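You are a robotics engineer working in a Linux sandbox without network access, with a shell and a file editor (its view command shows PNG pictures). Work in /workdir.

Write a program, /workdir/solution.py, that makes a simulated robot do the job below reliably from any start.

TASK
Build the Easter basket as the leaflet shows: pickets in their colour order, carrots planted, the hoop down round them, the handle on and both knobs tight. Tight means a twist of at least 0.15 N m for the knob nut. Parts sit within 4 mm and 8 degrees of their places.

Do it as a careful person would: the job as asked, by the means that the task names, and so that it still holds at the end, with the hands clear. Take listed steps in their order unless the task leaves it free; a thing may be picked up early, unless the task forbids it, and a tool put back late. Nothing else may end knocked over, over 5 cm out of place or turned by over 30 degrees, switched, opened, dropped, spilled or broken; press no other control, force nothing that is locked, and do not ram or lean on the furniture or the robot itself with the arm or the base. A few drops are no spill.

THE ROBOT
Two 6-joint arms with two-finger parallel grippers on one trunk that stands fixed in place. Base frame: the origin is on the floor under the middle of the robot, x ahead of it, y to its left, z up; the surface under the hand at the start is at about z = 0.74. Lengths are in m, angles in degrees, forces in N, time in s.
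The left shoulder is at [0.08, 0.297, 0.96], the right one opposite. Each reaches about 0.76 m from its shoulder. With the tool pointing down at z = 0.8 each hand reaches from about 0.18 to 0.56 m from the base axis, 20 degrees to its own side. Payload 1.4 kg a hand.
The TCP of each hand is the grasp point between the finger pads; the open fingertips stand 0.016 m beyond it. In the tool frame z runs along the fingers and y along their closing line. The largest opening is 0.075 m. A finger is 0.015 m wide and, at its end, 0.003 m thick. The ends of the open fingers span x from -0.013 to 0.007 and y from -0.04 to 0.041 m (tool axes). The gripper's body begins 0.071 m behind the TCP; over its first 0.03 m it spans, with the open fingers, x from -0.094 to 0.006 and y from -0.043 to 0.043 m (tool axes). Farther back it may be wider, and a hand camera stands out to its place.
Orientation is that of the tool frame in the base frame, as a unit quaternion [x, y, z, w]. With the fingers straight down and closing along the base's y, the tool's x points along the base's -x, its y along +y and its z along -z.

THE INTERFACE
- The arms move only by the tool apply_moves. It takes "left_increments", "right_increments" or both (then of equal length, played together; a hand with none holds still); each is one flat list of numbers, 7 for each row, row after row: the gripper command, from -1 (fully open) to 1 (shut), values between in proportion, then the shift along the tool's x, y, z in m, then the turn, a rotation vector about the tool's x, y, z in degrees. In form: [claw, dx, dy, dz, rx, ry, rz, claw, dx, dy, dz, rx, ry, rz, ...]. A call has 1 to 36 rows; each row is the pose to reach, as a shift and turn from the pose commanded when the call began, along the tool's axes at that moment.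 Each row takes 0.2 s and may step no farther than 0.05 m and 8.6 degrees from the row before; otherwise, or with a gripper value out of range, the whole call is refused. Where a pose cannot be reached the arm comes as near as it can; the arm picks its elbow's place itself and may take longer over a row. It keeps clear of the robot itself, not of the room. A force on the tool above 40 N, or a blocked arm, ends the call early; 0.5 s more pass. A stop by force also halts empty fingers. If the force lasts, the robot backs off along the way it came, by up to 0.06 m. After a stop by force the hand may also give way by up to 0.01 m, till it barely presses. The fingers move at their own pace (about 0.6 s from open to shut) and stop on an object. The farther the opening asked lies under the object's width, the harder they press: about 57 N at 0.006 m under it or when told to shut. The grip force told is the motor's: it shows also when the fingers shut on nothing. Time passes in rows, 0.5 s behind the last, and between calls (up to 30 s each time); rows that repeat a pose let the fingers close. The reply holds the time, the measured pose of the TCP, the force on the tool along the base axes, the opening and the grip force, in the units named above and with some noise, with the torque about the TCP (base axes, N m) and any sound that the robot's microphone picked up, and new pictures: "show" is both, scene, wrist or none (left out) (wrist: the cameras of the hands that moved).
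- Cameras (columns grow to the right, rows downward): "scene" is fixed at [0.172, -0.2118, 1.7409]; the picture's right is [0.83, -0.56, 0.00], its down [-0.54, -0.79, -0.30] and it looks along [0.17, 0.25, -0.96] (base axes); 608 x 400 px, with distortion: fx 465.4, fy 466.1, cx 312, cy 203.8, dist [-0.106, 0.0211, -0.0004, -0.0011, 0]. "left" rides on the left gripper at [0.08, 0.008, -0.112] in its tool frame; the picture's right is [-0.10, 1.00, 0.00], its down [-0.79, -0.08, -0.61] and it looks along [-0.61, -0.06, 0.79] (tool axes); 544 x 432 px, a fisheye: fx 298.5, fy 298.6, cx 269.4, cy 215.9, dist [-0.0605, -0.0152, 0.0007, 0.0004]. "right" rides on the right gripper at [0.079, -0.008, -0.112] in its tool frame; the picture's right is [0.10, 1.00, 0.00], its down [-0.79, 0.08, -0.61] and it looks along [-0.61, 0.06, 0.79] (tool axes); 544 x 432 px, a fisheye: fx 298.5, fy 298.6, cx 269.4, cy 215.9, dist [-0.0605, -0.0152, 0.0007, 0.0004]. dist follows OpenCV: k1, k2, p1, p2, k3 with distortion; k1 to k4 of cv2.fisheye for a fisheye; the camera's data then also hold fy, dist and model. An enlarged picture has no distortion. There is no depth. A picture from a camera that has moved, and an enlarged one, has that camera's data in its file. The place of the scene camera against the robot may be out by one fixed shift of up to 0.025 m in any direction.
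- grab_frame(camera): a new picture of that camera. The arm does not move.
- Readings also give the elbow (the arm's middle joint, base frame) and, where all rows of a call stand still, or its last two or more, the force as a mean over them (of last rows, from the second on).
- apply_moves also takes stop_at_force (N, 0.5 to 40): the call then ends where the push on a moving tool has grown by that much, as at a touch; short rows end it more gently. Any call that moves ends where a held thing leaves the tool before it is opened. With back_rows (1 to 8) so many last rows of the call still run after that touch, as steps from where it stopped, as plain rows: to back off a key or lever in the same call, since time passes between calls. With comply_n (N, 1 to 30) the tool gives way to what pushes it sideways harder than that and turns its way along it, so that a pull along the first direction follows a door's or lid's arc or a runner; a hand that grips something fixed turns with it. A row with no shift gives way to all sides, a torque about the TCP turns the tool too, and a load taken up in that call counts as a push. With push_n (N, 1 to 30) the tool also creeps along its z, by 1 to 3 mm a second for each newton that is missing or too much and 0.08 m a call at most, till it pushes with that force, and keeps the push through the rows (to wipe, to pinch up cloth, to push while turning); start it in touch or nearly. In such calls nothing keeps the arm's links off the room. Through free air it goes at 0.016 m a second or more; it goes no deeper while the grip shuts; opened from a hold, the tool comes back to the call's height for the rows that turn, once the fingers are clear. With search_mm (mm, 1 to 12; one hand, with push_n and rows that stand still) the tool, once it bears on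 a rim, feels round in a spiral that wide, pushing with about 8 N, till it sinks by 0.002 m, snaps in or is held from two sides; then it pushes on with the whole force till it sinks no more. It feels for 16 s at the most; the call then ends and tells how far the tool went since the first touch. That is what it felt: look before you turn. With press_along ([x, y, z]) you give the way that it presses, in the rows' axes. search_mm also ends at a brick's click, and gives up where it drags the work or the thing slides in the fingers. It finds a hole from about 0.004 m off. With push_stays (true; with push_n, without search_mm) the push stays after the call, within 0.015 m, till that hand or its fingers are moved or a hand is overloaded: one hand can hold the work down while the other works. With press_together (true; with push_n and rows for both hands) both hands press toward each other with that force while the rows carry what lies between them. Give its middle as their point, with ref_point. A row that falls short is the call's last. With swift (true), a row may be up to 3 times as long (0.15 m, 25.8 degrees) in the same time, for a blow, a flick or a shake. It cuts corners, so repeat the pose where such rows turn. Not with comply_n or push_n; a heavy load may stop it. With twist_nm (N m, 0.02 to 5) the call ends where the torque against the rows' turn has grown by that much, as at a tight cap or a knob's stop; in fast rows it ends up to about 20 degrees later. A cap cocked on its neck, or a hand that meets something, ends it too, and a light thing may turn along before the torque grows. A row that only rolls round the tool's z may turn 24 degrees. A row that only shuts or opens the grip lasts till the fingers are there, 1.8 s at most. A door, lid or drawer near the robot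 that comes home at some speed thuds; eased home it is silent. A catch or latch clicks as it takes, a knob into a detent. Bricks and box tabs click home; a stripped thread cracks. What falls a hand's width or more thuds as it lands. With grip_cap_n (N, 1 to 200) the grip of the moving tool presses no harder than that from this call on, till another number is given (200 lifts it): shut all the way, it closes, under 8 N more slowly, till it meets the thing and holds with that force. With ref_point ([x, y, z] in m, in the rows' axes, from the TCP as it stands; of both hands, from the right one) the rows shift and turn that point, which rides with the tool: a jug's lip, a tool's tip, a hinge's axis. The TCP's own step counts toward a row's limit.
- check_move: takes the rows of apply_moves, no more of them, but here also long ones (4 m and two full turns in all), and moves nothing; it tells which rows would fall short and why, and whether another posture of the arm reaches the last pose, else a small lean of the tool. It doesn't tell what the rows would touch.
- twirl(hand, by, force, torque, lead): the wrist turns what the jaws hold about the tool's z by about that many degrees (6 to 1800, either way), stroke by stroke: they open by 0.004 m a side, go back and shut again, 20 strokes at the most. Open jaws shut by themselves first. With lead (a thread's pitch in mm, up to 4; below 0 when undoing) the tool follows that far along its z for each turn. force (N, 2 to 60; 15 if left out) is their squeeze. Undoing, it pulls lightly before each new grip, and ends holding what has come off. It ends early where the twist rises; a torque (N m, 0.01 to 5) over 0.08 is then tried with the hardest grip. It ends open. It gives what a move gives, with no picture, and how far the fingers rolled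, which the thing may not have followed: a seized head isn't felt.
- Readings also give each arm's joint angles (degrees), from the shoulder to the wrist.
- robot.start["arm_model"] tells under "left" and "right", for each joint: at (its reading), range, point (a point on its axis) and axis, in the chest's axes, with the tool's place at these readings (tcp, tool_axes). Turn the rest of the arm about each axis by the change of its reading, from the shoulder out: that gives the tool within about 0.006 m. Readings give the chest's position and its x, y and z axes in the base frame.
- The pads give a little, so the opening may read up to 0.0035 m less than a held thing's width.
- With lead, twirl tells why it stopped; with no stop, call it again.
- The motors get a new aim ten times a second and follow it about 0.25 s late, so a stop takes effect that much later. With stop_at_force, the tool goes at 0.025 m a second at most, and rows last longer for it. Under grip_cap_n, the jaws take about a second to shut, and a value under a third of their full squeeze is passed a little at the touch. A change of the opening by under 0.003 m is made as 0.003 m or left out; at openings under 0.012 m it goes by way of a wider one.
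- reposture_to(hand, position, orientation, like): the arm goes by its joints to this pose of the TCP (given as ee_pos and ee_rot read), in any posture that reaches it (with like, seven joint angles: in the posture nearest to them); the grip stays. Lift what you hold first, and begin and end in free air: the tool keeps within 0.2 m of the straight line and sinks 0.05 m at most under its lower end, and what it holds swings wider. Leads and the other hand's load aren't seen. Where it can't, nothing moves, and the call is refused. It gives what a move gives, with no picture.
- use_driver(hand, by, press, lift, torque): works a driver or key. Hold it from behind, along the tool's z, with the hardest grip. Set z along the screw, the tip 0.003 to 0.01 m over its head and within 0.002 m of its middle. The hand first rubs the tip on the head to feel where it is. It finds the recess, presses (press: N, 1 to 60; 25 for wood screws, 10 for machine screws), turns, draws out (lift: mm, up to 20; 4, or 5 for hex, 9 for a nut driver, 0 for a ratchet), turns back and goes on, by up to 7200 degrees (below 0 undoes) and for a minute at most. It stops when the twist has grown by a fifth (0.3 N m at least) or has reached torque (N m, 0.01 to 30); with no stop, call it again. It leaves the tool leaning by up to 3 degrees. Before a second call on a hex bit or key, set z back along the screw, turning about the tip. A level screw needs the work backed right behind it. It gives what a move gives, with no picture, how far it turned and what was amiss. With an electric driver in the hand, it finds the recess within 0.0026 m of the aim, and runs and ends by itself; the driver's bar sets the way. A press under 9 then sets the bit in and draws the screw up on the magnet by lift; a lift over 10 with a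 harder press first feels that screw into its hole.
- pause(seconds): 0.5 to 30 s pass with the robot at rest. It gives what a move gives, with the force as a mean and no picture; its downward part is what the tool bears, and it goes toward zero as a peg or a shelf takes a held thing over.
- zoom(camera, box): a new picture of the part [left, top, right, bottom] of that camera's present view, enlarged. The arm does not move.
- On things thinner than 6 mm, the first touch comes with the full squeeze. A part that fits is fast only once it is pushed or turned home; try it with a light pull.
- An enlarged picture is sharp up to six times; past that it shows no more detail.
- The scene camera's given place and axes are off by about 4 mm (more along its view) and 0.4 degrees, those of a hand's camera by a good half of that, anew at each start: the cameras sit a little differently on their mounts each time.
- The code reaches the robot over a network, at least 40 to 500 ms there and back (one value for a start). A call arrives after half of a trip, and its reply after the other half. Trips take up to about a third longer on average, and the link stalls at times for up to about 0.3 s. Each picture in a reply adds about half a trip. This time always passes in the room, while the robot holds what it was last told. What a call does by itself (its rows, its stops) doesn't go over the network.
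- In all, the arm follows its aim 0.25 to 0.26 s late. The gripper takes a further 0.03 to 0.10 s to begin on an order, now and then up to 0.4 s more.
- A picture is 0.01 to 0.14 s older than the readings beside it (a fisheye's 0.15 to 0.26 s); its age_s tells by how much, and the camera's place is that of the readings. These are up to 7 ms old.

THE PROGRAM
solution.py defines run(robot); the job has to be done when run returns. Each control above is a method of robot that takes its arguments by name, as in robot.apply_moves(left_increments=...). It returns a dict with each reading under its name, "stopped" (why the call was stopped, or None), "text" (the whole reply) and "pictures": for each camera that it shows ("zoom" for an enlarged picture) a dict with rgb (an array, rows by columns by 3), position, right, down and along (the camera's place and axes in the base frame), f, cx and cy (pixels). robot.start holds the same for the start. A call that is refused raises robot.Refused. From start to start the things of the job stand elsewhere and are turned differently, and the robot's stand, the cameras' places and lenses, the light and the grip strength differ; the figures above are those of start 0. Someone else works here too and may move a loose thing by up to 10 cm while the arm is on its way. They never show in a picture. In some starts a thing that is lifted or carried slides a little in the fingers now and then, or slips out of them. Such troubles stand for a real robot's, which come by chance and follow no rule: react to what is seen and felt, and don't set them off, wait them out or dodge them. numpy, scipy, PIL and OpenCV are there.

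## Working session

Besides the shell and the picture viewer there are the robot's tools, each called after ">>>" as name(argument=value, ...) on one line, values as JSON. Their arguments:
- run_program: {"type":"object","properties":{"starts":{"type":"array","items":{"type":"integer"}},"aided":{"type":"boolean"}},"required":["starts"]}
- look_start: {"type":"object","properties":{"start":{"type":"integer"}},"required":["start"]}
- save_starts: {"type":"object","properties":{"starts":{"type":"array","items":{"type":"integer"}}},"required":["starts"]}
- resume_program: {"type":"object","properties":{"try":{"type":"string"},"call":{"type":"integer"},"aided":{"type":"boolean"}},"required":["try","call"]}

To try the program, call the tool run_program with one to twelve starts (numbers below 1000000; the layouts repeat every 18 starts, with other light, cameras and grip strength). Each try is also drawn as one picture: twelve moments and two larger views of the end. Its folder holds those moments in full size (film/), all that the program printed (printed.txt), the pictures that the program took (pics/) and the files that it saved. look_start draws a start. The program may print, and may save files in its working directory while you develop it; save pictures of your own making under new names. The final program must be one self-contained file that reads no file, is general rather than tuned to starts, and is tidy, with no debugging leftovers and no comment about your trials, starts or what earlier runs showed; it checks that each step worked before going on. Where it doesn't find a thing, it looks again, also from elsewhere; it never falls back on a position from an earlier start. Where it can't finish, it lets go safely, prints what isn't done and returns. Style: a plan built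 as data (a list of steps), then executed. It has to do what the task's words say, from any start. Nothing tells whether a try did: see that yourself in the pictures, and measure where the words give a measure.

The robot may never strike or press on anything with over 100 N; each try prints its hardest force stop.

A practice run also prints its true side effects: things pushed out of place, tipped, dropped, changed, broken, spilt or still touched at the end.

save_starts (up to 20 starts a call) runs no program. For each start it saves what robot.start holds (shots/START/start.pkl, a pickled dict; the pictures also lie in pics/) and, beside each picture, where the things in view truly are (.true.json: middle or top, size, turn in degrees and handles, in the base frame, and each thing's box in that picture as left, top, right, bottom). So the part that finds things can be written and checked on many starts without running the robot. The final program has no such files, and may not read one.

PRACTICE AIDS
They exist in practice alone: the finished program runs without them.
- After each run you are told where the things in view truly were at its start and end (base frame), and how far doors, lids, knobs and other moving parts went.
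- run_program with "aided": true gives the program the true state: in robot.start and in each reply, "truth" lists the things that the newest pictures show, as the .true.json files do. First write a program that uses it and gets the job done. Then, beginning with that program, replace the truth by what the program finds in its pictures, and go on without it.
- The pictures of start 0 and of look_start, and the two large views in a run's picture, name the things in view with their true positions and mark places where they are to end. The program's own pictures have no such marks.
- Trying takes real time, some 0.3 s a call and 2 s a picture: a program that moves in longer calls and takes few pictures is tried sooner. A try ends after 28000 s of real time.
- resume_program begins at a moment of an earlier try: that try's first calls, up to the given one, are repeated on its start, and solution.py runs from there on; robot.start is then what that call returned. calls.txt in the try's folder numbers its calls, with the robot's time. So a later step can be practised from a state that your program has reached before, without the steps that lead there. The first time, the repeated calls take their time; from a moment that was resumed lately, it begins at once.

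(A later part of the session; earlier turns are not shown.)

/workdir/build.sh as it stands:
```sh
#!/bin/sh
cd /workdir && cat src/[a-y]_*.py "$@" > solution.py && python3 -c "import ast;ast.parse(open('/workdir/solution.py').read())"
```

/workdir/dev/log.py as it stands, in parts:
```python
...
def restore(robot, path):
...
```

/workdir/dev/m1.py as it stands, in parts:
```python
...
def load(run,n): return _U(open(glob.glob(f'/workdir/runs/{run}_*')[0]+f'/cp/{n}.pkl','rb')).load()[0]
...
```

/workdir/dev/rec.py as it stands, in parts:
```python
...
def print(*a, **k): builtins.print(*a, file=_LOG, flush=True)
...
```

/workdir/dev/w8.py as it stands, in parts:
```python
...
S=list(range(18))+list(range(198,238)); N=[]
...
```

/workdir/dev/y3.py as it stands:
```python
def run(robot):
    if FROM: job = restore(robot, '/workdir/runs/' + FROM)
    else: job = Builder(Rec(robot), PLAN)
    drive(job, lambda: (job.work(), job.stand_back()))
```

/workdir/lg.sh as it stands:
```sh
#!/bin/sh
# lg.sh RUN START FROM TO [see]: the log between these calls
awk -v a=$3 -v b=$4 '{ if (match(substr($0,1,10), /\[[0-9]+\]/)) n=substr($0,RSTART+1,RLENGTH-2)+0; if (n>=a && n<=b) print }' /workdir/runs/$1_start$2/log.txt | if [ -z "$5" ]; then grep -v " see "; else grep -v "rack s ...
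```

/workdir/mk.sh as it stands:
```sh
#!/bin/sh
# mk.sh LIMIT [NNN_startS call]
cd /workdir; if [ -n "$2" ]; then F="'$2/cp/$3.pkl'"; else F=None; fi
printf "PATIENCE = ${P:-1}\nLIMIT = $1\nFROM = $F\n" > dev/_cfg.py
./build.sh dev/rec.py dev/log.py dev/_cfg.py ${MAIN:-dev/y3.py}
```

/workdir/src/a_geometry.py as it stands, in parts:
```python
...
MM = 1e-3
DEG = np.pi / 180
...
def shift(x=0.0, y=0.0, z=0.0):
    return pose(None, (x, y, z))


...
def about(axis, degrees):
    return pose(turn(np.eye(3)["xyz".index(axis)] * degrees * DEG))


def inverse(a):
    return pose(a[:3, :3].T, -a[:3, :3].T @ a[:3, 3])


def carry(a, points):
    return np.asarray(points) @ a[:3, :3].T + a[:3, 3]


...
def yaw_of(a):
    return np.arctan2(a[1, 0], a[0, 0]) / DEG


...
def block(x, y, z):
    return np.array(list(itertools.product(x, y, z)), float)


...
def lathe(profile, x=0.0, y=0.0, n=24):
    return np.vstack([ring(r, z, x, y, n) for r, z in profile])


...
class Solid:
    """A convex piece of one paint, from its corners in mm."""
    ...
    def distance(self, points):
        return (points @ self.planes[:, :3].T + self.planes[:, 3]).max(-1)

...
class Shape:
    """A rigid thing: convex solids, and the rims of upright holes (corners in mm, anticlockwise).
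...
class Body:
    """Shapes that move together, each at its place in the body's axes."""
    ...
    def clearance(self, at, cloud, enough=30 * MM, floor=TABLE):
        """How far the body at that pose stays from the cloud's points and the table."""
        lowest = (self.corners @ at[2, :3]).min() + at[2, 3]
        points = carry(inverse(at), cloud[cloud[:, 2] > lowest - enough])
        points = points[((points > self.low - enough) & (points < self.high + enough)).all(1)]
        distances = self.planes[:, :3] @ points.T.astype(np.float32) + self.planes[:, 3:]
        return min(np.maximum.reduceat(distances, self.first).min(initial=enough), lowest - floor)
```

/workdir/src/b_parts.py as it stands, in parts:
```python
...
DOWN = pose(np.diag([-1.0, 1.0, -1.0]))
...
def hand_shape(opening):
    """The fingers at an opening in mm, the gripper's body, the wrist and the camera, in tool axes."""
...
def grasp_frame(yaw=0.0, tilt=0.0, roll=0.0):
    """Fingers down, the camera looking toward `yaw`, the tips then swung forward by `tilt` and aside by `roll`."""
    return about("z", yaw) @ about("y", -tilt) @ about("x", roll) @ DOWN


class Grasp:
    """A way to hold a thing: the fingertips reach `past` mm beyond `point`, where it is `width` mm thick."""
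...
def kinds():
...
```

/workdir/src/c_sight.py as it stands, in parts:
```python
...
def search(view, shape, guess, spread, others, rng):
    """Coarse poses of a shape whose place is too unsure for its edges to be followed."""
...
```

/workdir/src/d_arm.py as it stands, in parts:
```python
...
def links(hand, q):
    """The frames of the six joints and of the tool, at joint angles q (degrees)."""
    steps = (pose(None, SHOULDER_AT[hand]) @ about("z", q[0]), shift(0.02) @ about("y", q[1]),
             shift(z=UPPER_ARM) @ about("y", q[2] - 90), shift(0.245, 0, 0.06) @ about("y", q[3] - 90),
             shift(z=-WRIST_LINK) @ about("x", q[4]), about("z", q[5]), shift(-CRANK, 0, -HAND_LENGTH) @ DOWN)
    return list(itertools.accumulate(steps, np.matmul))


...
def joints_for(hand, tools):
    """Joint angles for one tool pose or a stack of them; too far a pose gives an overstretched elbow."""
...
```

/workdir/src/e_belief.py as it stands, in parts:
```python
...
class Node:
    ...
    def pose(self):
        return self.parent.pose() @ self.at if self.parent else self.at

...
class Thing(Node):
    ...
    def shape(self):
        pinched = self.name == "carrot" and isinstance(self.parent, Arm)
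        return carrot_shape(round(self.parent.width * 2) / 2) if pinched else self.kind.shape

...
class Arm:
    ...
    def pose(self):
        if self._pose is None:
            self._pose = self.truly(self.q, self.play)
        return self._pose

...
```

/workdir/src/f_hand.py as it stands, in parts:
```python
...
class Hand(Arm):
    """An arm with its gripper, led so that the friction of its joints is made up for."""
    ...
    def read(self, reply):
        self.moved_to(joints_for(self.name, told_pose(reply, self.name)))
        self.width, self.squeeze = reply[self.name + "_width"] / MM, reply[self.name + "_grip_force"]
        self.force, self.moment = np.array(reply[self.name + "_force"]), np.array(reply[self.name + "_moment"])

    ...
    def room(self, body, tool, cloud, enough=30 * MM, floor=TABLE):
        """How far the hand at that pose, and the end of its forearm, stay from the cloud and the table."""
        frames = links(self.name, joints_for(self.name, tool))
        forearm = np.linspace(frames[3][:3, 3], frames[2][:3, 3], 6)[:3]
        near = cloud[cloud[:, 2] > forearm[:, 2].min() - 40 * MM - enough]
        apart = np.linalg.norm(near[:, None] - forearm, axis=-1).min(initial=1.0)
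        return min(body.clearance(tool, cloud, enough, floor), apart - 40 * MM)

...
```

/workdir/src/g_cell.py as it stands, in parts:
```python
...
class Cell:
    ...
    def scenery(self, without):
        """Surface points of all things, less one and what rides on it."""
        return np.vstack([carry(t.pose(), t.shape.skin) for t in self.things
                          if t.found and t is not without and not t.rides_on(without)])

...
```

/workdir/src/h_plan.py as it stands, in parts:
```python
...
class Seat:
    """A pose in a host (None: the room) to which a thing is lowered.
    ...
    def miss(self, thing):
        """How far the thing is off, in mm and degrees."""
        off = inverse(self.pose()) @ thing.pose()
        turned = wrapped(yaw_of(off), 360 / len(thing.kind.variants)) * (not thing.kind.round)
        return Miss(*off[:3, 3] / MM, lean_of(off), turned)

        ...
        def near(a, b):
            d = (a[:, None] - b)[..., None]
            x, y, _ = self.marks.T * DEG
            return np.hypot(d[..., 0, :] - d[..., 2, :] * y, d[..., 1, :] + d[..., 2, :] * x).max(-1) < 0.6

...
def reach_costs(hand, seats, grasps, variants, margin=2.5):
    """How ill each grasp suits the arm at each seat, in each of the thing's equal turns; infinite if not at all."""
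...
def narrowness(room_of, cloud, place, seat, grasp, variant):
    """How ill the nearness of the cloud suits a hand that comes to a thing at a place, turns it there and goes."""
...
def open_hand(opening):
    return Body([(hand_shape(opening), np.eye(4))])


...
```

>>> run_program(starts=[13], aided=true)

```text
start 13: the program ran to its end; ended at 240 s after 902 calls; force stops 0; side effects: none; picture: runs/054_start13/film.png
truly, at the start (base frame, m): basket base middle [0.513, 0.085, 0.816], turned 90.0 degrees; pink picket middle [0.422, 0.348, 0.791], turned -80.0 degrees; yellow picket middle [0.388, 0.289, 0.791], turned -80.0 degrees; blue picket middle [0.336, 0.333, 0.791], turned -80.0 degrees; lilac picket middle [0.466, 0.355, 0.791], turned -80.0 degrees; lilac picket middle [0.431, 0.296, 0.791], turned -80.0 degrees; blue picket middle [0.379, 0.34, 0.791], turned -80.0 degrees; yellow picket middle [0.345, 0.281, 0.791], turned -80.0 degrees; pink picket middle [0.475, 0.304, 0.791], turned -80.0 degrees; felt carrot middle [0.266, 0.338, 0.798], turned -102.0 degrees; felt carrot middle [0.255, 0.283, 0.798], turned -102.0 degrees; felt carrot middle [0.243, 0.228, 0.798], turned -102.0 degrees; basket hoop middle [0.302, -0.022, 0.747], turned 81.0 degrees; basket handle middle [0.191, -0.047, 0.757], turned -83.0 degrees; knob nut middle [0.376, 0.152, 0.752], turned 85.0 degrees; knob nut middle [0.417, -0.166, 0.752], turned -143.0 degrees
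truly, at the end (base frame, m): basket base middle [0.513, 0.085, 0.816], turned 90.0 degrees; pink picket middle [0.422, 0.348, 0.791], turned -80.0 degrees; yellow picket middle [0.388, 0.289, 0.791], turned -80.0 degrees; blue picket middle [0.336, 0.333, 0.791], turned -80.0 degrees; lilac picket middle [0.466, 0.355, 0.791], turned -80.0 degrees; lilac picket middle [0.431, 0.296, 0.791], turned -80.0 degrees; blue picket middle [0.379, 0.34, 0.791], turned -80.0 degrees; yellow picket middle [0.345, 0.281, 0.791], turned -80.0 degrees; pink picket middle [0.475, 0.304, 0.791], turned -80.0 degrees; felt carrot middle [0.266, 0.338, 0.798], turned -102.0 degrees; felt carrot middle [0.255, 0.283, 0.798], turned -102.0 degrees; felt carrot middle [0.243, 0.228, 0.798], turned -102.0 degrees; basket hoop middle [0.302, -0.022, 0.747], turned 81.0 degrees; basket handle middle [0.191, -0.047, 0.757], turned -83.0 degrees; knob nut middle [0.376, 0.152, 0.752], turned 85.0 degrees; knob nut middle [0.417, -0.166, 0.752], turned -143.0 degrees
900 378.9280688762665
```

```bash
cd /workdir && cat dev/dv.py | head; cat > dev/h8.py <<'E'
from dv import *
import re, pickle, collections
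P = pickle.load(open('runs/054_start13/probe.pkl','rb'))
D=[]; c=collections.Counter()
for hand,a,b,op,n,text in P:
    m=re.search(r'fall short: row ([\d, ]+)\(row (\d+): ([^;]*); short by ([\d.]+) m',text)
    if not m: c['free']+=1; D.append((hand,b,op,False,a)); continue
    if int(m[2])!=n: c['early '+m[3][:25]]+=1; continue
    c[m[3][:30]]+=1
    if 'body' in m[3]: D.append((hand,shift(float(m[4]))@b,op,True,a))
print(c); pickle.dump(D,open('dev/probe2.pkl','wb'))
trunk=kinds()['trunk'].shape.skin
class H: room=Hand.room
for hand,T,op,hit,a in D[:0]: pass
R=[]
for hand,T,op,hit,a in D:
    h=H(); h.name=hand
    R.append([h.room(open_hand(o),T,trunk,.08,floor=-1)/MM for o in (20,75)]+[op,hit,T[2,3]])
R=np.array(R)
for op in (20,75):
    for k in (0,1):
        s=(R[:,2]==op)&(R[:,3]==1); print('claw',op,'model',(20,75)[k],s.sum(),np.percentile(R[s,k],[0,5,25,50,75,90,95,99,100]).round())
print('free',np.percentile(R[R[:,3]==0,0],[0,5,25,50]).round())
E
python3 dev/h8.py
```

```text
import glob,pickle,json,sys,time
for f in sorted(glob.glob('/workdir/src/[a-y]_*.py')): exec(compile(open(f).read(),f,'exec'),globals())
from PIL import Image
sys.path.insert(0,"/workdir"); from sheet import sheet
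np.set_printoptions(precision=4,suppress=True,linewidth=170)
def xload(run): return [l for l in pickle.load(open(run+'/log.pkl','rb')) if l[0]=='pic']
def rd(r,h): return pose(Rotation.from_quat(r[h+'_ee_rot']).as_matrix(),r[h+'_ee_pos'])
def cam_spread(place,dp,da):
    """covariance of object nudges from a camera error dp (m), da (deg) about a point 0.13 ahead"""
    J=np.array([gap(place,shift(0,0,.13)@nudged(np.eye(4),e*1e-5)@shift(0,0,-.13)@place)/1e-5 for e in np.eye(6)]).T
Counter({"the arm would meet the robot's": 707, 'free': 164, 'early joint 6 at its end (1 is ': 21, 'early joint 4 at its end (1 is ': 7, "early the arm can't take that p": 1})
claw 20 model 20 340 [-35. -24.  -9.  -1.   5.  10.  15.  24.  36.]
claw 20 model 75 340 [-35. -24.  -9.  -6.  -2.   4.   7.  18.  21.]
claw 75 model 20 367 [-35. -22.  -9.  -2.   5.  10.  14.  21.  28.]
claw 75 model 75 367 [-35. -22.  -9.  -6.  -2.   3.   9.  17.  24.]
free [-37. -31. -12.  -2.]
```

```bash
cd /workdir && cat > dev/h9.py <<'E'
from dv import *
import pickle
D=pickle.load(open('dev/probe2.pkl','rb')); S=hand_shape(75); trunk=kinds()['trunk'].shape.skin
bodies=[Body([(Shape([s],spacing=1.),np.eye(4))]) for s in S.solids]
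names=['tip','fin','root']*2+['rail','body','wrist','stalk','cam']
import collections
by=collections.defaultdict(list)
for hand,T,op,hit,a in D:
    if not hit: continue
    c=np.array([b.clearance(T,trunk,.08,floor=-1) for b in bodies])/MM
    fr=links(hand,joints_for(hand,T)); fore=np.linspace(fr[3][:3,3],fr[2][:3,3],6)[:3]
    f=np.linalg.norm(trunk[:,None]-fore,axis=-1).min()/MM-40
    k=c.argmin(); m=min(c[k],f); by[names[k] if c[k]<f else 'fore'].append(m)
    if m>7:
        P=carry(inverse(T),trunk); s=S.solids[k]; i=s.distance(P).argmin()
        print(hand[0],names[k],round(m),'fore',round(f),'near(tool)',(P[i]/MM).round(),'at',trunk[i].round(2),joints_for(hand,T).round())
for k,v in by.items(): print(k,len(v),np.percentile(v,[0,10,50,90,100]).round())
E
python3 dev/h9.py
```

```text
r fin 15 fore 128 near(tool) [ 21.  69. -56.] at [ 0.17 -0.08  0.84] [ 40.  48. 109.  62.   9. -11.]
l fin 11 fore 141 near(tool) [ 13. -71. -45.] at [0.18 0.07 0.85] [-39.  46. 107.  53. -36. -22.]
l wrist 9 fore 42 near(tool) [ -74.   35. -206.] at [0.18 0.39 0.84] [ 20.  49. 146.  14. -59. 106.]
r fin 11 fore 147 near(tool) [  9. -69. -40.] at [ 0.18 -0.38  0.85] [-11.  36. 126.  53. -26. -56.]
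l stalk 10 fore 92 near(tool) [  47.   22. -110.] at [0.18 0.22 0.88] [ -9.  35. 142.  21. -66.  22.]
l rail 21 fore 134 near(tool) [  5.  82. -39.] at [0.18 0.36 0.84] [ 26.  65. 106.  74.  -1.  56.]
l fin 10 fore 132 near(tool) [  5. -71. -47.] at [0.17 0.17 0.84] [-30.  40. 122.  48. -38. -66.]
l fin 13 fore 144 near(tool) [ 19. -72. -53.] at [0.18 0.24 0.85] [ -9.  36. 127.  54.   8. -10.]
l stalk 12 fore 78 near(tool) [  31.   20. -152.] at [ 0.18 -0.03  0.85] [-64.  37. 111.  33.  53.  96.]
l fin 8 fore 125 near(tool) [ 14.  48. -26.] at [0.18 0.35 0.84] [  8.  28. 129.  56.  -4.   7.]
l fin 13 fore 110 near(tool) [ 17. -74. -53.] at [ 0.17 -0.01  0.84] [-50.  63.  83.  67. -31.  -5.]
r tip 24 fore 148 near(tool) [ 30. -72. -29.] at [ 0.17 -0.25  0.84] [ 18.  67. 106.  73.  -1. -54.]
r fin 12 fore 114 near(tool) [ 18. -65. -54.] at [ 0.17 -0.11  0.84] [ 45.  37. 117.  41.  24. -56.]
r stalk 8 fore 38 near(tool) [  30.   11. -148.] at [0.18 0.07 0.85] [ 68.  36. 124. -39. -37. -34.]
l fin 20 fore 140 near(tool) [26. 65. -7.] at [0.17 0.03 0.84] [-34.  51. 108.  61. -38. 106.]
r cam 10 fore 122 near(tool) [  69.  -29. -104.] at [ 0.18 -0.21  0.88] [ 10.  40. 133.  38.  23. -40.]
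r stalk 8 fore 71 near(tool) [  64.  -15. -148.] at [0.17 0.11 0.84] [ 67.  40. 107.  10. -45. -88.]
r cam 13 fore 84 near(tool) [  58.  -32. -153.] at [ 0.17 -0.14  0.84] [ 41.  27. 137.  28. -51. -80.]
l fin 12 fore 147 near(tool) [ 18.  73. -46.] at [0.17 0.24 0.84] [-20.  53. 115.  72.  24. 104.]
l rail 12 fore 74 near(tool) [ 12. -63. -83.] at [0.17 0.1  0.84] [-54.  51. 105.  60.  11. -14.]
r fin 8 fore 155 near(tool) [-37.  57. -21.] at [ 0.18 -0.1   0.85] [ 35.  44. 108.  67.  48. 100.]
l fin 13 fore 154 near(tool) [19. 58. -9.] at [0.17 0.14 0.84] [-40.  37. 111.  59. -23.  38.]
l stalk 9 fore 17 near(tool) [  56.   -9. -149.] at [0.17 0.19 0.84] [-42.  14. 164. -45.  17.   2.]
r rail 7 fore 110 near(tool) [ 13. -63. -74.] at [ 0.18 -0.21  0.85] [ 36.  25. 134.  37.  11. -39.]
r cam 12 fore 55 near(tool) [  67.  -29. -152.] at [ 0.17 -0.14  0.84] [ 54.  24. 143. -16. -44. -26.]
l cam 9 fore 153 near(tool) [ 113.   33. -109.] at [0.18 0.35 0.88] [ -9.  38. 125.  55. -30. -30.]
l stalk 9 fore 53 near(tool) [  59.  -10. -149.] at [0.17 0.1  0.84] [-53.  20. 150. -36.  26.  22.]
r cam 12 fore 69 near(tool) [  64.   27. -152.] at [0.17 0.08 0.84] [ 63.  44. 102.   7. -27. -42.]
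l fin 9 fore 147 near(tool) [ 11. -60. -24.] at [0.18 0.   0.85] [-44.  45. 102.  50. -40.  -3.]
r fin 7 fore 135 near(tool) [ 12. -66. -43.] at [ 0.17 -0.26  0.84] [  6.  35. 131.  47.  13. -48.]
l fin 8 fore 139 near(tool) [ 14.  62. -32.] at [0.18 0.15 0.85] [-46.  28. 118.  52. -11.  43.]
r tip 11 fore 89 near(tool) [17. 42. 11.] at [0.18 0.15 0.85] [ 55.  34. 118.  -2.  38. -74.]
r tip 20 fore 135 near(tool) [ 26. -65. -30.] at [ 0.17 -0.38  0.84] [ -6.  34. 129.  53.   0.  -0.]
r cam 18 fore 120 near(tool) [121.  -6. -96.] at [ 0.13 -0.3   0.95] [  3.  28. 132.  53.   1.  -2.]
l cam 10 fore 44 near(tool) [  89.  -30. -150.] at [0.17 0.06 0.84] [-44.  48. 131. -54. -42.  47.]
r body 12 fore 80 near(tool) [  18.   55. -102.] at [ 0.18 -0.21  0.85] [ 38.  38. 131.  39. -17.  29.]
l rail 9 fore 76 near(tool) [  8. -62. -80.] at [0.17 0.19 0.84] [-43.  32. 134.  34.  13. -33.]
l cam 11 fore 79 near(tool) [  67.   33. -151.] at [0.17 0.1  0.84] [-45.  25. 138.   6.  33.  69.]
r fin 17 fore 129 near(tool) [ 23. -68. -41.] at [ 0.17 -0.21  0.84] [ 33.  33. 126.  47.  18. -33.]
l wrist 7 fore 58 near(tool) [ -11.  -31. -164.] at [ 0.18 -0.12  0.88] [-71.  45.  99.   3.  43.  24.]
r tip 18 fore 135 near(tool) [ 24. -65. -28.] at [ 0.17 -0.18  0.84] [ 38.  44. 112.  59.  14. -40.]
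l cam 8 fore 42 near(tool) [  68.  -32. -147.] at [0.17 0.1  0.84] [-41.  30. 146. -39. -13.  27.]
r cam 18 fore 154 near(tool) [120. -24. -96.] at [ 0.18 -0.35  0.88] [  9.  49. 120.  58.  19.  26.]
l fin 22 fore 143 near(tool) [ 28.  72. -32.] at [0.17 0.21 0.84] [-32.  40. 118.  55. -21.  28.]
r wrist 17 fore 56 near(tool) [  12.   -3. -189.] at [0.18 0.   0.88] [ 60.  33. 125.  -9. -38. -52.]
l wrist 9 fore 64 near(tool) [ -63.  -40. -155.] at [0.18 0.03 0.88] [-60.  38. 116.  45.  22. -48.]
fin 190 [-9. -8. -6.  5. 22.]
body 50 [-15. -13.  -5.   4.  12.]
stalk 51 [-12. -11.  -7.   8.  12.]
wrist 57 [-34. -30. -19.  -1.  17.]
rail 72 [-5. -5. -3.  3. 21.]
fore 38 [-35. -33. -22. -10.  -0.]
root 58 [-9. -8. -6. -3.  2.]
cam 170 [-13. -12.  -8.   3.  18.]
tip 21 [-2. -2.  1. 18. 24.]
```

```bash
cd /workdir && cat > dev/h9.py <<'E'
from dv import *
import pickle
D=pickle.load(open('dev/probe2.pkl','rb')); S=hand_shape(75)
sk=Shape(S.solids,spacing=1.,grain=4*MM).skin
W=[carry(T,sk) for _,T,*_ in D]; hit=np.array([d[3] for d in D])
def sd(P,X,Z0,Z1):
    d=np.c_[P[:,0]-X,np.maximum(Z0-P[:,2],P[:,2]-Z1)]
    return (np.linalg.norm(np.maximum(d,0),axis=1)+np.minimum(d.max(1),0)).min()
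def sh(P): return min((np.maximum(np.hypot(P[:,0]-.06,P[:,1]-y)-.06,np.maximum(.885-P[:,2],P[:,2]-1.07))).min() for y in(-.3,.3))
SH=np.array([sh(P) for P in W]); W=[P[P[:,0]<P[:,0].min()+.06] for P in W]
for X in (.15,.16,.17):
  for Z0 in (.70,.78,.80,.82,.835):
    for Z1 in (.87,):
        c=np.minimum([sd(P,X,Z0,Z1) for P in W],SH)/MM
        print(X,Z0,Z1,'hit',np.percentile(c[hit],[1,10,25,50,75,90,97,100]).round(),'free',np.percentile(c[~hit],[0,5,25]).round())
E
python3 dev/h9.py
```

```text
0.15 0.7 0.87 hit [-39. -10.  -2.   7.  14.  16.  39. 147.] free [-37. -23.   4.]
0.15 0.78 0.87 hit [-39.  -9.  -2.   8.  14.  16.  39. 147.] free [-37. -21.   4.]
0.15 0.8 0.87 hit [-35.  -8.  -1.   9.  15.  16.  39. 147.] free [-37. -21.   5.]
0.15 0.82 0.87 hit [-35.  -8.   0.   9.  15.  22.  39. 147.] free [-37. -21.   7.]
0.15 0.835 0.87 hit [-35.  -7.   1.  11.  17.  27.  40. 147.] free [-37. -21.   8.]
0.16 0.7 0.87 hit [-44. -18.  -8.  -0.   4.   6.  39. 147.] free [-37. -26.   1.]
0.16 0.78 0.87 hit [-40. -15.  -7.   0.   4.   6.  39. 147.] free [-37. -21.   1.]
0.16 0.8 0.87 hit [-35. -13.  -6.   1.   5.   7.  39. 147.] free [-37. -21.   2.]
0.16 0.82 0.87 hit [-35. -12.  -5.   2.   5.  14.  39. 147.] free [-37. -21.   2.]
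0.16 0.835 0.87 hit [-35. -11.  -4.   3.   8.  19.  39. 147.] free [-37. -21.   4.]
0.17 0.7 0.87 hit [-48. -26. -15.  -8.  -5.   2.  39. 147.] free [-44. -26.  -4.]
0.17 0.78 0.87 hit [-40. -22. -13.  -7.  -5.   2.  39. 147.] free [-37. -21.  -3.]
0.17 0.8 0.87 hit [-35. -19. -12.  -7.  -4.   3.  39. 147.] free [-37. -21.   0.]
0.17 0.82 0.87 hit [-35. -16. -10.  -6.  -1.   7.  39. 147.] free [-37. -21.   1.]
0.17 0.835 0.87 hit [-35. -15.  -9.  -5.   2.  13.  39. 147.] free [-37. -21.   1.]
```

```bash
cd /workdir && cat > dev/h9.py <<'E'
from dv import *
import pickle
D=pickle.load(open('dev/probe2.pkl','rb')); S=hand_shape(75)
sk=Shape(S.solids,spacing=1.,grain=4*MM).skin
hit=np.array([d[3] for d in D])
W=[carry(T,sk) for _,T,*_ in D]
def sd(P,X,Z0,Z1):
    d=np.c_[P[:,0]-X,np.maximum(Z0-P[:,2],P[:,2]-Z1)]
    v=(np.linalg.norm(np.maximum(d,0),axis=1)+np.minimum(d.max(1),0)); return v.min(), v.argmin()
def sh(P): return min((np.maximum(np.hypot(P[:,0]-.06,P[:,1]-y)-.07,np.maximum(.885-P[:,2],P[:,2]-1.07))).min() for y in(-.3,.3))
SH=np.array([min(sh(P),(np.hypot(P[:,0],P[:,1])-.06).min()) for P in W])
fingers=sk[:,2]>-.1
for X,Z0,Z1 in [(.16,z,.875) for z in (.76,.78,.79,.80,.81,.82)]+[(.16,.8,z) for z in (.85,.86,.885,.895)]:
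        r=[sd(P,X,Z0,Z1) for P in W]; c=np.minimum([a for a,b in r],SH)/MM; f=np.array([fingers[b] for a,b in r])&(SH>c*MM)
        print(X,Z0,Z1,'fingers',np.percentile(c[hit&f],[1,10,25,50,75,90,97,100]).round(),'rest',np.percentile(c[hit&~f],[1,10,25,50,75,90,97,100]).round(),'free',np.percentile(c[~hit&f],[0,5,25]).round())
r=[sd(P,.16,.8,.875) for P in W]; c=np.minimum([a for a,b in r],SH)/MM
for i in np.flatnonzero(hit&(c>9)):
    hand,T=D[i][:2]; fr=links(hand,joints_for(hand,T))
    print(round(c[i]),(sk[r[i][1]]/MM).round(),W[i][r[i][1]].round(3),'wrist',fr[3][:3,3].round(2),joints_for(hand,T).round())
E
python3 dev/h9.py
```

```text
0.16 0.76 0.875 fingers [-13.  -5.  -2.   2.   5.   5.   6.  26.] rest [-59. -32. -20. -12.  -7.  -3.  -0.  26.] free [-8. -6.  1.]
0.16 0.78 0.875 fingers [-13.  -4.  -1.   2.   5.   5.   6.  27.] rest [-59. -31. -19. -12.  -6.  -3.   1.  26.] free [-8. -6.  1.]
0.16 0.79 0.875 fingers [-13.  -4.  -0.   3.   5.   5.   6.  27.] rest [-59. -31. -19. -11.  -6.  -2.   0.  26.] free [-8. -6.  1.]
0.16 0.8 0.875 fingers [-13.  -4.  -0.   4.   5.   6.   8.  27.] rest [-59. -31. -18. -10.  -5.  -2.   1.  26.] free [-8. -6.  1.]
0.16 0.81 0.875 fingers [-13.  -4.  -0.   4.   5.   8.  13.  28.] rest [-59. -31. -18. -10.  -4.  -1.   3.  26.] free [-8. -6.  1.]
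0.16 0.82 0.875 fingers [-13.  -4.  -0.   4.   6.  11.  18.  28.] rest [-59. -28. -17.  -9.  -2.   2.  10.  26.] free [-8. -6.  1.]
0.16 0.8 0.85 fingers [-2.  2.  4.  5.  6.  8.  8. 27.] rest [-59. -30. -17.  -8.  -2.   2.   6.  27.] free [ 5. 11. 13.]
0.16 0.8 0.86 fingers [-4.  1.  3.  4.  5.  6.  8. 27.] rest [-59. -30. -17.  -9.  -4.  -1.   3.  26.] free [ 2.  5. 11.]
0.16 0.8 0.885 fingers [-21.  -7.  -2.   3.   5.   6.   7.  27.] rest [-59. -33. -19. -13.  -6.  -2.   1.  26.] free [-18. -16.  -9.]
0.16 0.8 0.895 fingers [-28. -10.  -3.   3.   5.   6.   7.  27.] rest [-59. -34. -22. -14.  -6.  -2.   2.  26.] free [-28. -26. -19.]
9 [  6. -45. -10.] [ 0.167 -0.254  0.794] wrist [ 0.4  -0.19  0.83] [ 18.  67. 106.  73.  -1. -54.]
26 [ -44.   38. -205.] [0.186 0.022 0.857] wrist [ 0.2  -0.02  0.88] [ 62.  53. 122. -68.  -3.  21.]
27 [-22.  62. -71.] [0.187 0.145 0.8  ] wrist [ 0.21 -0.01  0.87] [ 63.  56. 117. -64.  20.   7.]
10 [ 104.  -24. -114.] [ 0.03  -0.125  0.907] wrist [ 0.02 -0.1   1.14] [ 102.  -11.  133.   66.  -73. -101.]
```

```bash
cd /workdir && python3 - <<'E'
import json,glob,re,numpy as np
for f in sorted(glob.glob('runs/04*/log.txt')):
    s=int(f.split('start')[1].split('/')[0]); m=re.search(r'== TAKE \w+ hoop tilt \d+ \[([^\]]*)\]',open(f).read())
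    if not m: continue
    T=[t for g in glob.glob(f'shots/{s%18}/pics/*.true.json') for t in json.load(open(g))['things'] if 'hoop' in t['name']]
    if T: print(f[5:18],((np.array(m[1].split(),float)[:2]-T[0]['centre'][:2])*1000).round(),end=' | ')
E
echo; ./lg.sh 049 1012 362 378 see | cut -c1-125; ./lg.sh 049 1018 395 409 | cut -c1-125
```

```text
041_start54/l [ 4. -3.] | 041_start57/l [-8. -4.] | 041_start67/l [-14.   1.] | 044_start54/l [ 5. -2.] | 045_start54/l [-15. 306.] | 046_start109/ [-3. -6.] | 046_start110/ [11. -9.] | 046_start111/ [-11. -13.] | 046_start112/ [-6. -7.] | 046_start121/ [-12.  -4.] | 049_start1012 [-5. -3.] | 049_start1017 [-12. -13.] | 049_start1021 [-11.  -4.] | 049_start1024 [10. -6.] | 
 [362] see l base share 0.91/0.93 n 287 moved [-0.3 -0.4 0.2 -0.1 0.1 0.]
 [362] see l handle share 0.99/0.99 n 116 moved [-0.2 -0. 0.2 -0. 0.1 0.]
[363] t601 l glide z124.4 err [-0. 0.1 -0.6 -0.1 0. 0.] F [-1.7 -0.4 -1.6] w 24.0 0.0
[364] t602 l grip 0 F [3. -1.4 -0.3] w 9.5 54.5
[365] t604 l glide z138.5 err [2.5 -0.7 0.1 0.1 -0.3 -0.2] F [2.7 -1.6 -6.4] w 9.5 54.0
 [366] see l base share 0.92/0.93 n 251 moved [0.4 -0.1 -0.1 0.2 -0.3 -0.1]
 [366] see l handle share 1.00/1.00 n 39 moved [-0.1 -0. 0.2 0. 0. -0.]
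== LOWER left base None [0.42 -0.136 0.74]
[367] t608 l travel [0.418 -0.058 0.879] err [1.6 -2.7 -0.1 0.6 -0.5 -0.6] F [4.4 -5. -4.] w 9.7 54.0
 [368] see l base share 0.89/0.90 n 252 moved [0.1 0. 0.1 0.1 -0.1 -0.]
 [368] see l handle share 0.94/0.94 n 267 moved [0.7 -1.5 0.9 0.1 0.3 0.3]
[369] t611 l glide z120.3 err [1.5 -3.5 4.1 0.6 -0.8 -0.2] F [-4.1 6.1 -0.9] w 9.7 54.0
 miss [-4.8 -3.1 2. 1. -0.1]
[371] t613 l grip 24 F [2.9 -3.3 1.4] w 24.8 0.0
[372] t616 l glide z175.5 err [1.4 0.8 1.4 0.1 -0.2 0.1] F [0. 2. -2.9] w 24.8 0.0
 [373] see l base share 0.93/0.96 n 281 moved [0.7 1.9 1.2 -0. 0.3 -0.3]
 [373] see l handle share 0.94/0.94 n 270 moved [0. 1.9 -0. 0. -0.1 -0.4]
 [373] see l knob nut share 1.00/1.00 n 60 moved [0.5 1.6 -0.7 -0. 0.1 0.]
== INSPECT
[374] t622 r travel [0.363 -0.226 0.991] err [1.1 -2.5 0.2 0.2 0.2 0.4] F [1.8 -0.2 1.7] w 75.0 0.1
 [375] see r base share 0.90/0.94 n 182 moved [-0.8 0.6 0.3 0.3 -0. 0.3]
 [375] see r handle share 0.68/0.92 n 115 moved [-0.2 -0.2 -0.1 -0.1 0. -0.2]
 [375] see r handle share 0.70/0.92 n 115 moved [-2.3 0. -0. -0. 0. -0.6]
 [375] see r knob nut share 1.00/1.00 n 73 moved [0.1 0.3 0. 0. 0. -0.]
 [375] see r knob nut share 1.00/1.00 n 71 moved [0.5 1. 0.6 -0. -0.1 0.]
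 [376] see r lilac picket share 1.00/1.00 n 35 moved [0.1 -0.3 0.3 0.3 0. -0.2]
 [376] see r blue picket share 1.00/1.00 n 43 moved [-0. 0.5 0.1 -0.2 -0. -0.1]
 [376] see r yellow picket share 1.00/1.00 n 46 moved [0. 0.5 -0.3 0.7 0.6 1.5]
 [376] see r pink picket share 0.99/0.99 n 49 moved [-0.5 1.2 0.7 -1.5 -0.1 -0.2]
 [376] see r carrot share 0.90/0.90 n 45 moved [-0.5 0.2 -0.1 -0.1 0.9 -0.]
 [376] see r carrot share 0.93/0.93 n 73 moved [-0. -0.1 -0.2 6.5 -0.3 0.]
 [376] see r carrot share 0.97/0.97 n 69 moved [-0.4 1.1 -0.6 0.1 1.9 0.]
 [376] see r pink picket share 0.95/0.95 n 19 moved [0.5 0.1 -0.1 -0.2 0.1 -0.]
 [376] see r yellow picket share 1.00/1.00 n 20 moved [-0. -0.1 0.6 0.1 0.2 -0.2]
 [376] see r blue picket share 0.97/0.97 n 40 moved [1.4 0.9 -0.8 -1.1 0.1 0.2]
 [376] see r lilac picket share 1.00/1.00 n 30 moved [-0. -0. 0.1 -0. 0. -0.1]
 [376] see r hoop share 0.79/1.00 n 221 moved [-0.1 0.2 0.1 -0.1 -0.1 0.1]
 [376] see r hoop share 0.80/1.00 n 222 moved [-0.1 0.2 0.1 -0.1 -0.1 0.1]
Trying again: the carrot is not where it was.
== LOCATE carrot [0.417 -0.101 0.797]
[377] t624 l glide z197.3 err [-0.1 -1.3 -0.4 0.2 -0.1 0.] F [-6.9 7.5 -2.5] w 24.8 0.0
[378] t625 l glide z217.0 err [1.5 -0.4 0.7 0.1 -0.1 -0.] F [-1.9 1. -1.4] w 24.8 0.0
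== LOWER left base None [0.468 -0.028 0.74]
[396] t911 l travel [0.486 0.048 0.879] err [-1.8 3.1 -4.7 -0.3 0.5 -0.1] F [0.6 -1.2 -2.6] w 9.7 52.0
[398] t914 l glide z120.2 err [-0.5 1.2 4.4 -0.1 0.2 0.2] F [2.8 -0.2 1.3] w 9.7 51.8
 miss [1.5 1.3 1.1 0.3 -0.2]
[400] t917 l grip 24 F [-1.2 1. 0.7] w 24.6 0.1
[401] t921 l glide z177.4 err [0.1 -0.7 -0.6 -0.1 0.1 -0.] F [2. -1. -0.9] w 24.6 0.1
== INSPECT
[403] t926 r travel [0.388 -0.095 0.991] err [-0.1 -2.1 -0.9 0.3 0.2 0.5] F [2.3 0.2 0.2] w 74.9 0.0
[406] t931 l travel [0.352 0.076 1.005] err [0.9 1.2 0.9 -0.6 0.2 -0.3] F [1.1 -1.4 0.9] w 74.9 0.0
Trying again: the carrot is not where it was.
== LOCATE carrot [0.48 0.006 0.797]
 found at [0.478 0.008 0.797] lean 5
CHECKPOINT 409 fitted 10 real 1095
Trying again: no way to bring the carrot.
CHECKPOINT 409 fitted 10 real 1133
Trying again: no way to bring the carrot.
CHECKPOINT 409 fitted 10 real 1172
Trying again: no way to bring the carrot.
CHECKPOINT 409 fitted 10 real 1213
Trying again: no way to bring the carrot.
```

```bash
cd /workdir && cat dev/q7.py | head -20; head -12 dev/q2.py; cat dev/ed.py
```

```text
exec(open('/workdir/dev/q2.py').read().split('for f in sys')[0])
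job=restore(R,'/workdir/runs/046_start121/cp/352.pkl')
th=job.loose[4]; P(th.pose()[:3,3],yaw_of(th.pose()),lean_of(th.pose()))
def gd(g):
    Rr=g.at[:3,:3]@DOWN[:3,:3].T
    return np.round(Rotation.from_matrix(Rr).as_euler('xyz',degrees=True))
t=time.time(); c,m=job.moves_for(th,job.seats[5][0]); P(c,time.time()-t)
for s,h,g,v in m: P(s.pose()[:3,3],h.name,gd(g),yaw_of(v))
for h in job.hands:
    T=th.pose()@m[0][3]@m[0][2].at
    P(h.name,(tool_at(h.name,h.reading_for(T))@at_mm(z=-90))[:3,3]-(T@at_mm(z=-90))[:3,3])
t=time.time(); s=job.station(5); P(s[:2,3],yaw_of(s),job.base.pose()[:2,3],yaw_of(job.base.pose()),time.time()-t)
import sys, os; os.makedirs('/tmp/q', exist_ok=True); os.chdir('/tmp/q')
exec(open('/workdir/solution.py').read()); P=builtins.print
class R: start = {}; Refused = Exception
def why(job, th, seat, tag):
    G=th.kind.grasps; V=th.kind.variants
    for h in job.hands:
        c=reach_costs(h,[seat],G,V)[0]; cl=job.cell.cloud(h,th); out=[]
        for g in range(len(G)):
            vs=[v for v in range(len(V)) if np.isfinite(c[g,v])]
            if vs:
                cs=[c[g,v]+crowding(job.cell,h,th,seat,G[g],V[v],cl) for v in vs]
                out.append('%d%s:%.1f'%(g,'*'*G[g].rough,min(cs)))
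def sub(p,a,b):
    import glob
    p=glob.glob('/workdir/src/%s_*.py'%p)[0] if len(p)==1 else p
    s=open(p).read(); assert s.count(a)==1,(p,s.count(a),a); open(p,'w').write(s.replace(a,b))
```

```bash
cd /workdir && ./lg.sh 049 1010 118 160 see | grep -v "knob nut\|hoop share\|handle share" | cut -c1-118
```

```text
 [118] see r base share 0.95/0.97 n 334 moved [-0.2 1.8 -2.4 0.3 -0.1 -0.]
 [119] see r lilac picket share 1.00/1.00 n 112 moved [0.2 0.4 0.2 -0.1 0.2 -0.4]
 [119] see r blue picket share 1.00/1.00 n 71 moved [0.1 0.5 0. -0.2 0.1 -0.4]
 [119] see r yellow picket share 0.96/0.96 n 68 moved [0.1 0.2 -0.2 -0. 0.2 -0.2]
 [119] see r pink picket share 1.00/1.00 n 87 moved [0. 0.3 -0.1 0. -0.1 -0.3]
 worst [0.2 0.8 0.2 3.4 0.6] carrots [] 
CHECKPOINT 119 fitted 4 real 246
== TAKE right carrot tilt 0 [0.227 0.036 0.746]
[120] t205 l travel [0.25 0.45 1.] err [-1.3 -0.9 0. 0. -0.3 0.2] F [2.5 1.9 0.7] w 19.2 0.1
[121] t212 r travel [0.227 0.036 0.879] err [0.5 0.5 1.4 -0. 0.5 -0.1] F [-0.6 -1.8 0.7] w 31.6 0.0
 [122] see r carrot share 0.91/0.93 n 82 moved [-0.1 -0.7 -0.2 -1.3 0.2 -0.]
 [122] see r base share 0.98/0.98 n 69 moved [-0.7 0.9 0.6 0.1 0.2 -0.1]
[123] t215 r glide z102.3 err [-1.3 -0.1 1. 0.1 0.2 0.1] F [-0.8 0.4 0.8] w 31.6 0.1
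 [124] see r carrot share 0.78/0.86 n 85 moved [-0.2 -0.1 0. -0.1 0.3 -0.]
 [124] see r carrot share 0.77/0.86 n 86 moved [-0.3 -0.1 -0.1 -0.1 0.4 -0.5]
[125] t217 r glide z84.3 err [-0.8 -0.4 -0. -0. 0.1 -0.1] F [0.1 0.1 1.7] w 31.6 0.0
 [126] see r carrot share 0.83/0.87 n 86 moved [-0.2 -0.2 -0.1 -0.1 0.2 0.]
 [126] see r carrot share 0.82/0.86 n 85 moved [-0.2 -0.2 -0.4 -0.3 0.3 -1.1]
[127] t218 r glide z84.3 err [-1.9 -1.6 -0.4 0.6 -0. 0.] F [0. 1.1 -0.3] w 31.6 0.1
[128] t219 r grip 10 F [-1.8 -2.8 1.] w 13.0 19.6
[129] t222 r glide z110.7 err [-0.3 0.5 1.3 -0.1 0. -0.1] F [1.5 2.1 -1.5] w 13.0 19.8
 [130] see r carrot share 0.85/0.99 n 66 moved [-0.3 2.8 0.1 1.8 0.1 0.1]
 [130] see r carrot share 0.85/0.99 n 69 moved [-0.6 2.8 1. 1.9 -0.1 1.1]
== LOWER right carrot base [0.426 -0.122 0.747]
[132] t232 r travel [0.426 -0.122 0.852] err [-2.9 2.6 -0.1 -0.3 0.2 0.3] F [0.1 0.4 1.9] w 13.0 19.1
 [133] see r base share 0.95/0.96 n 220 moved [1. -0. -0.6 0.2 -0.4 0.2]
 [133] see r carrot share 0.97/0.97 n 67 moved [0.1 -0.6 -0.5 -0.2 0.2 0.]
[134] t233 r glide z110.2 err [-0.8 -1.5 -1.2 -0. 0.2 -0.4] F [-0.2 -0.1 0.5] w 13.0 19.1
 [135] see r base share 0.95/0.95 n 78 moved [0.4 0.6 0.9 0. -0.3 0.1]
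 [135] see r carrot share 0.96/1.00 n 50 moved [-1.8 0. 5.5 -0.2 2. 0.]
[136] t235 r glide z81.6 err [-0.9 -1.4 3.3 -0.2 0.6 -0.] F [1.9 0.3 4.1] w 13.0 19.2
[137] t237 r glide z74.6 err [-1.2 -1.4 9.4 -0.1 0.4 0.2] F [1.6 0.3 8.6] w 13.0 19.1
 [138] see r base share 0.95/0.95 n 43 moved [0.7 0.9 0. -0. -0.2 0.1]
 [138] see r carrot share 0.95/0.96 n 59 moved [0.5 -0.2 -2.5 -0.1 -2. -0.]
[139] t239 r glide z74.0 err [-1.1 -2.1 10.3 0.2 0.2 0.1] F [0.2 -1. 6.] w 13.0 18.9
 [140] see r base share 0.93/0.94 n 40 moved [0.5 0.1 0.2 0.1 -0.2 -0.]
 [140] see r carrot share 0.96/0.97 n 57 moved [0.7 0. -2. 0.1 -1.4 -0.]
[141] t241 r glide z72.4 err [-1. -2.3 11.8 0.3 0.1 0.2] F [-1.4 -1. 5.9] w 13.0 19.2
 [142] see r base share 0.96/0.96 n 40 moved [0.2 -0. 0.2 0. -0.2 -0.]
 [142] see r carrot share 0.96/0.96 n 58 moved [0.9 0.1 -2.1 0.1 -1.1 -0.]
[143] t244 r glide z106.8 err [0.8 -0.9 0.3 0.2 -0.1 0.] F [2.8 0.9 -1.7] w 13.0 18.9
Trying again: the carrot stops short of its seat.
CHECKPOINT 143 fitted 4 real 317
== LOWER right carrot base [0.427 -0.121 0.747]
[144] t246 r travel [0.428 -0.119 0.847] err [-1.4 1.3 0. -0.4 -0.2 -0.4] F [-2.2 -1.7 -1.1] w 13.0 19.7
 [145] see r base share 0.97/0.99 n 392 moved [-0.6 -1.2 -0.7 -0. 0.1 -0.1]
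 [145] see r carrot share 0.98/0.98 n 69 moved [1.3 -0.2 -2.4 0.1 -1. -0.]
[146] t251 l travel [0.33 0.031 0.985] err [2.1 -0.6 0.3 -0.1 -0.6 -0.2] F [-1.7 1.2 -0.6] w 75.0 0.1
[147] t252 r glide z103.8 err [1.2 1.5 -0.2 -0.1 -0.1 0.] F [-3.4 -1.9 -0.9] w 13.0 19.0
 [148] see l base share 0.96/0.96 n 223 moved [-0.1 -0.4 0.2 0.1 0.1 0.]
 [148] see l carrot share 0.87/0.92 n 79 moved [3.6 0.2 -6.5 0.2 -1.6 0.]
 [149] see r base share 0.92/0.93 n 83 moved [0.5 -0.3 1.2 -0.1 -0.1 0.]
 [149] see r carrot share 0.89/0.89 n 59 moved [0. 0.2 0.2 0. 0.3 0.]
[150] t254 r glide z88.4 err [3.1 1.8 10. -0. -1.1 0.2] F [2.1 1. 6.6] w 13.0 19.2
 BLOCKED 1 [2. -4.7 -0.] aim [-0.1 0.1 0.]
[151] t255 r glide z109.4 err [0.5 1.1 0.7 -0.2 -0.4 -0.] F [2.4 0.7 -1.2] w 13.0 19.1
 [152] see l base share 0.97/0.98 n 236 moved [-0.3 0. -0.1 0. 0. -0.]
 [152] see l carrot share 0.88/0.89 n 75 moved [0.9 0.3 -0.9 0.2 -0.7 -0.]
 [153] see r base share 0.96/0.96 n 83 moved [-0.1 0.1 0.6 -0. -0. -0.]
 [153] see r carrot share 0.88/0.89 n 60 moved [-0.4 -0.3 -0.2 -0.2 0.5 0.]
[154] t257 r glide z89.3 err [-0.5 0.1 -0.8 -0.2 0. -0.3] F [-0.2 0.1 1.8] w 13.0 19.5
[155] t259 r glide z82.3 err [-0.2 -0.7 2.3 0. -0.1 0.] F [-0.5 -0.4 3.4] w 13.0 19.6
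 miss [-0.7 0.2 -0.7 0.1 -0.]
[157] t260 r grip 32 F [-1.8 -0.4 -1.6] w 31.9 0.0
[158] t263 r glide z139.7 err [1.6 0.5 -0.3 0. -0.1 0.] F [0.2 -0.3 -1.2] w 31.9 0.1
 [159] see r base share 0.95/0.97 n 376 moved [0.2 -0. -0.6 0. 0. 0.1]
 [159] see r carrot share 0.97/0.97 n 84 moved [-1.9 -0.3 -0.4 -0.2 2. -0.]
FITTED ('carrot', array([0. , -0. , -0. , 0.3, -0.]))
CHECKPOINT 159 fitted 5 real 341
== TAKE right carrot tilt 0 [0.224 0.093 0.746]
[160] t278 l travel [0.25 0.45 1.] err [0.6 -2.1 -0.6 0. 0.1 -0.1] F [1.9 -0.7 1.6] w 75.0 0.0
```

```bash
cd /workdir && python3 - <<'E'
import sys; sys.path.insert(0,'dev'); from ed import sub
sub('b','''    solids = [block((100, 178), (-500, 500), (835, 885)), lathe(((60, 885), (60, 1200)), n=8), *shoulders]
    return Shape([Solid("trunk", corners) for corners in solids], spacing=1.0, grain=14 * MM)''',
'''    solids = [block((120, 171), (-480, 480), (782, 876)), lathe(((60, 885), (60, 1200)), n=8), *shoulders]
    return Shape([Solid("trunk", corners) for corners in solids], spacing=1.0, grain=11 * MM)''')
sub('b','''    """Fingers down, the camera looking toward `yaw`, the tips then swung forward by `tilt` and aside by `roll`."""
    return about("z", yaw) @ about("y", -tilt) @ about("x", roll) @ DOWN''',
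'''    """Fingers down, the camera looking toward `yaw`, the tips then swung aside by `roll` and forward by `tilt`."""
    return about("z", yaw) @ about("x", roll) @ about("y", -tilt) @ DOWN''')
E
./mk.sh 99; cat > dev/q8.py <<'E'
exec(open('/workdir/dev/q2.py').read().split('def why')[0])
for f in ('049_start1012/cp/379','049_start1018/cp/409'):
    job=restore(R,'/workdir/runs/%s.pkl'%f); P(f,job.base.pose()[:2,3],yaw_of(job.base.pose()))
    for c in job.carrots:
        P(' carrot x',c.seat.at[0,3],np.round(c.seat.miss(c),1),(c.at[:2,2]/DEG).round(1))
        cloud=job.cell.scenery(c); V=c.kind.variants
        for name,G in (('old',c.kind.grasps),('high',[Grasp((0,0,72),grasp_frame(0,t),4,22.5,abs(t-10)/40,squash=9,spare=8) for t in range(-50,75,10)])):
            out=[]
            for seat in (Seat(None,c.pose(),[12]),Seat(None,c.pose()),Seat(c.seat.host,c.seat.at),Seat(c.seat.host,c.seat.at,[12])):
                n=0;best=99
                for h in job.hands:
                    rc=reach_costs(h,[seat],G,V)[0]
                    for g,v in zip(*np.nonzero(np.isfinite(rc))):
                        x=rc[g,v]+narrowness(h.room,cloud,seat.pose(),seat,G[g],V[v]); n+=np.isfinite(x); best=min(best,x)
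                out.append((int(n),round(float(best),1)))
            P('   ',name,out)
E
time python3 dev/q8.py
```

```text
049_start1012/cp/379 [ 0.421 -0.139] 89.93774959049622
 carrot x -0.04 [-0.1  0.1  0.6  1.   0. ] [ 0.4 -0.9]
    old [(4, 2.6), (4, 2.6), (1, 2.4), (1, 2.4)]
    high [(18, 0.9), (18, 0.9), (10, 0.8), (10, 0.8)]
 carrot x 0.04 [-0.   0.   0.   6.6  0. ] [-5.   4.2]
    old [(0, 99.0), (0, 99.0), (1, 1.6), (1, 1.6)]
    high [(6, 2.9), (6, 2.9), (8, 1.5), (8, 1.5)]
 carrot x 0.0 [ 0.1  0.  -0.2  2.2 -0. ] [ 2.1 -0.6]
    old [(4, 2.4), (5, 2.4), (4, 2.5), (4, 2.5)]
    high [(7, 1.4), (8, 1.4), (8, 2.0), (8, 2.0)]
049_start1018/cp/409 [ 0.466 -0.027] 74.79856113735914
 carrot x 0.04 [-0.  -0.  -0.   5.1 -0. ] [-4.4 -2.6]
    old [(0, 99.0), (0, 99.0), (4, 1.8), (4, 1.9)]
    high [(3, 4.0), (3, 3.9), (10, 1.7), (10, 1.8)]
 carrot x 0.0 [-0.1  0.1 -0.2  2.2 -0. ] [-0.7 -2.1]
    old [(3, 1.6), (3, 1.6), (4, 2.2), (4, 2.2)]
    high [(11, 1.2), (11, 1.2), (8, 1.2), (8, 1.2)]
 carrot x -0.04 [ 0.   0.1 -0.2  2.4 -0. ] [-1.1 -2.1]
    old [(1, 3.4), (1, 3.4), (1, 3.6), (1, 3.6)]
    high [(5, 1.6), (5, 1.6), (5, 3.3), (5, 3.3)]
real	0m29.916s
user	0m55.313s
sys	0m0.085s
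```

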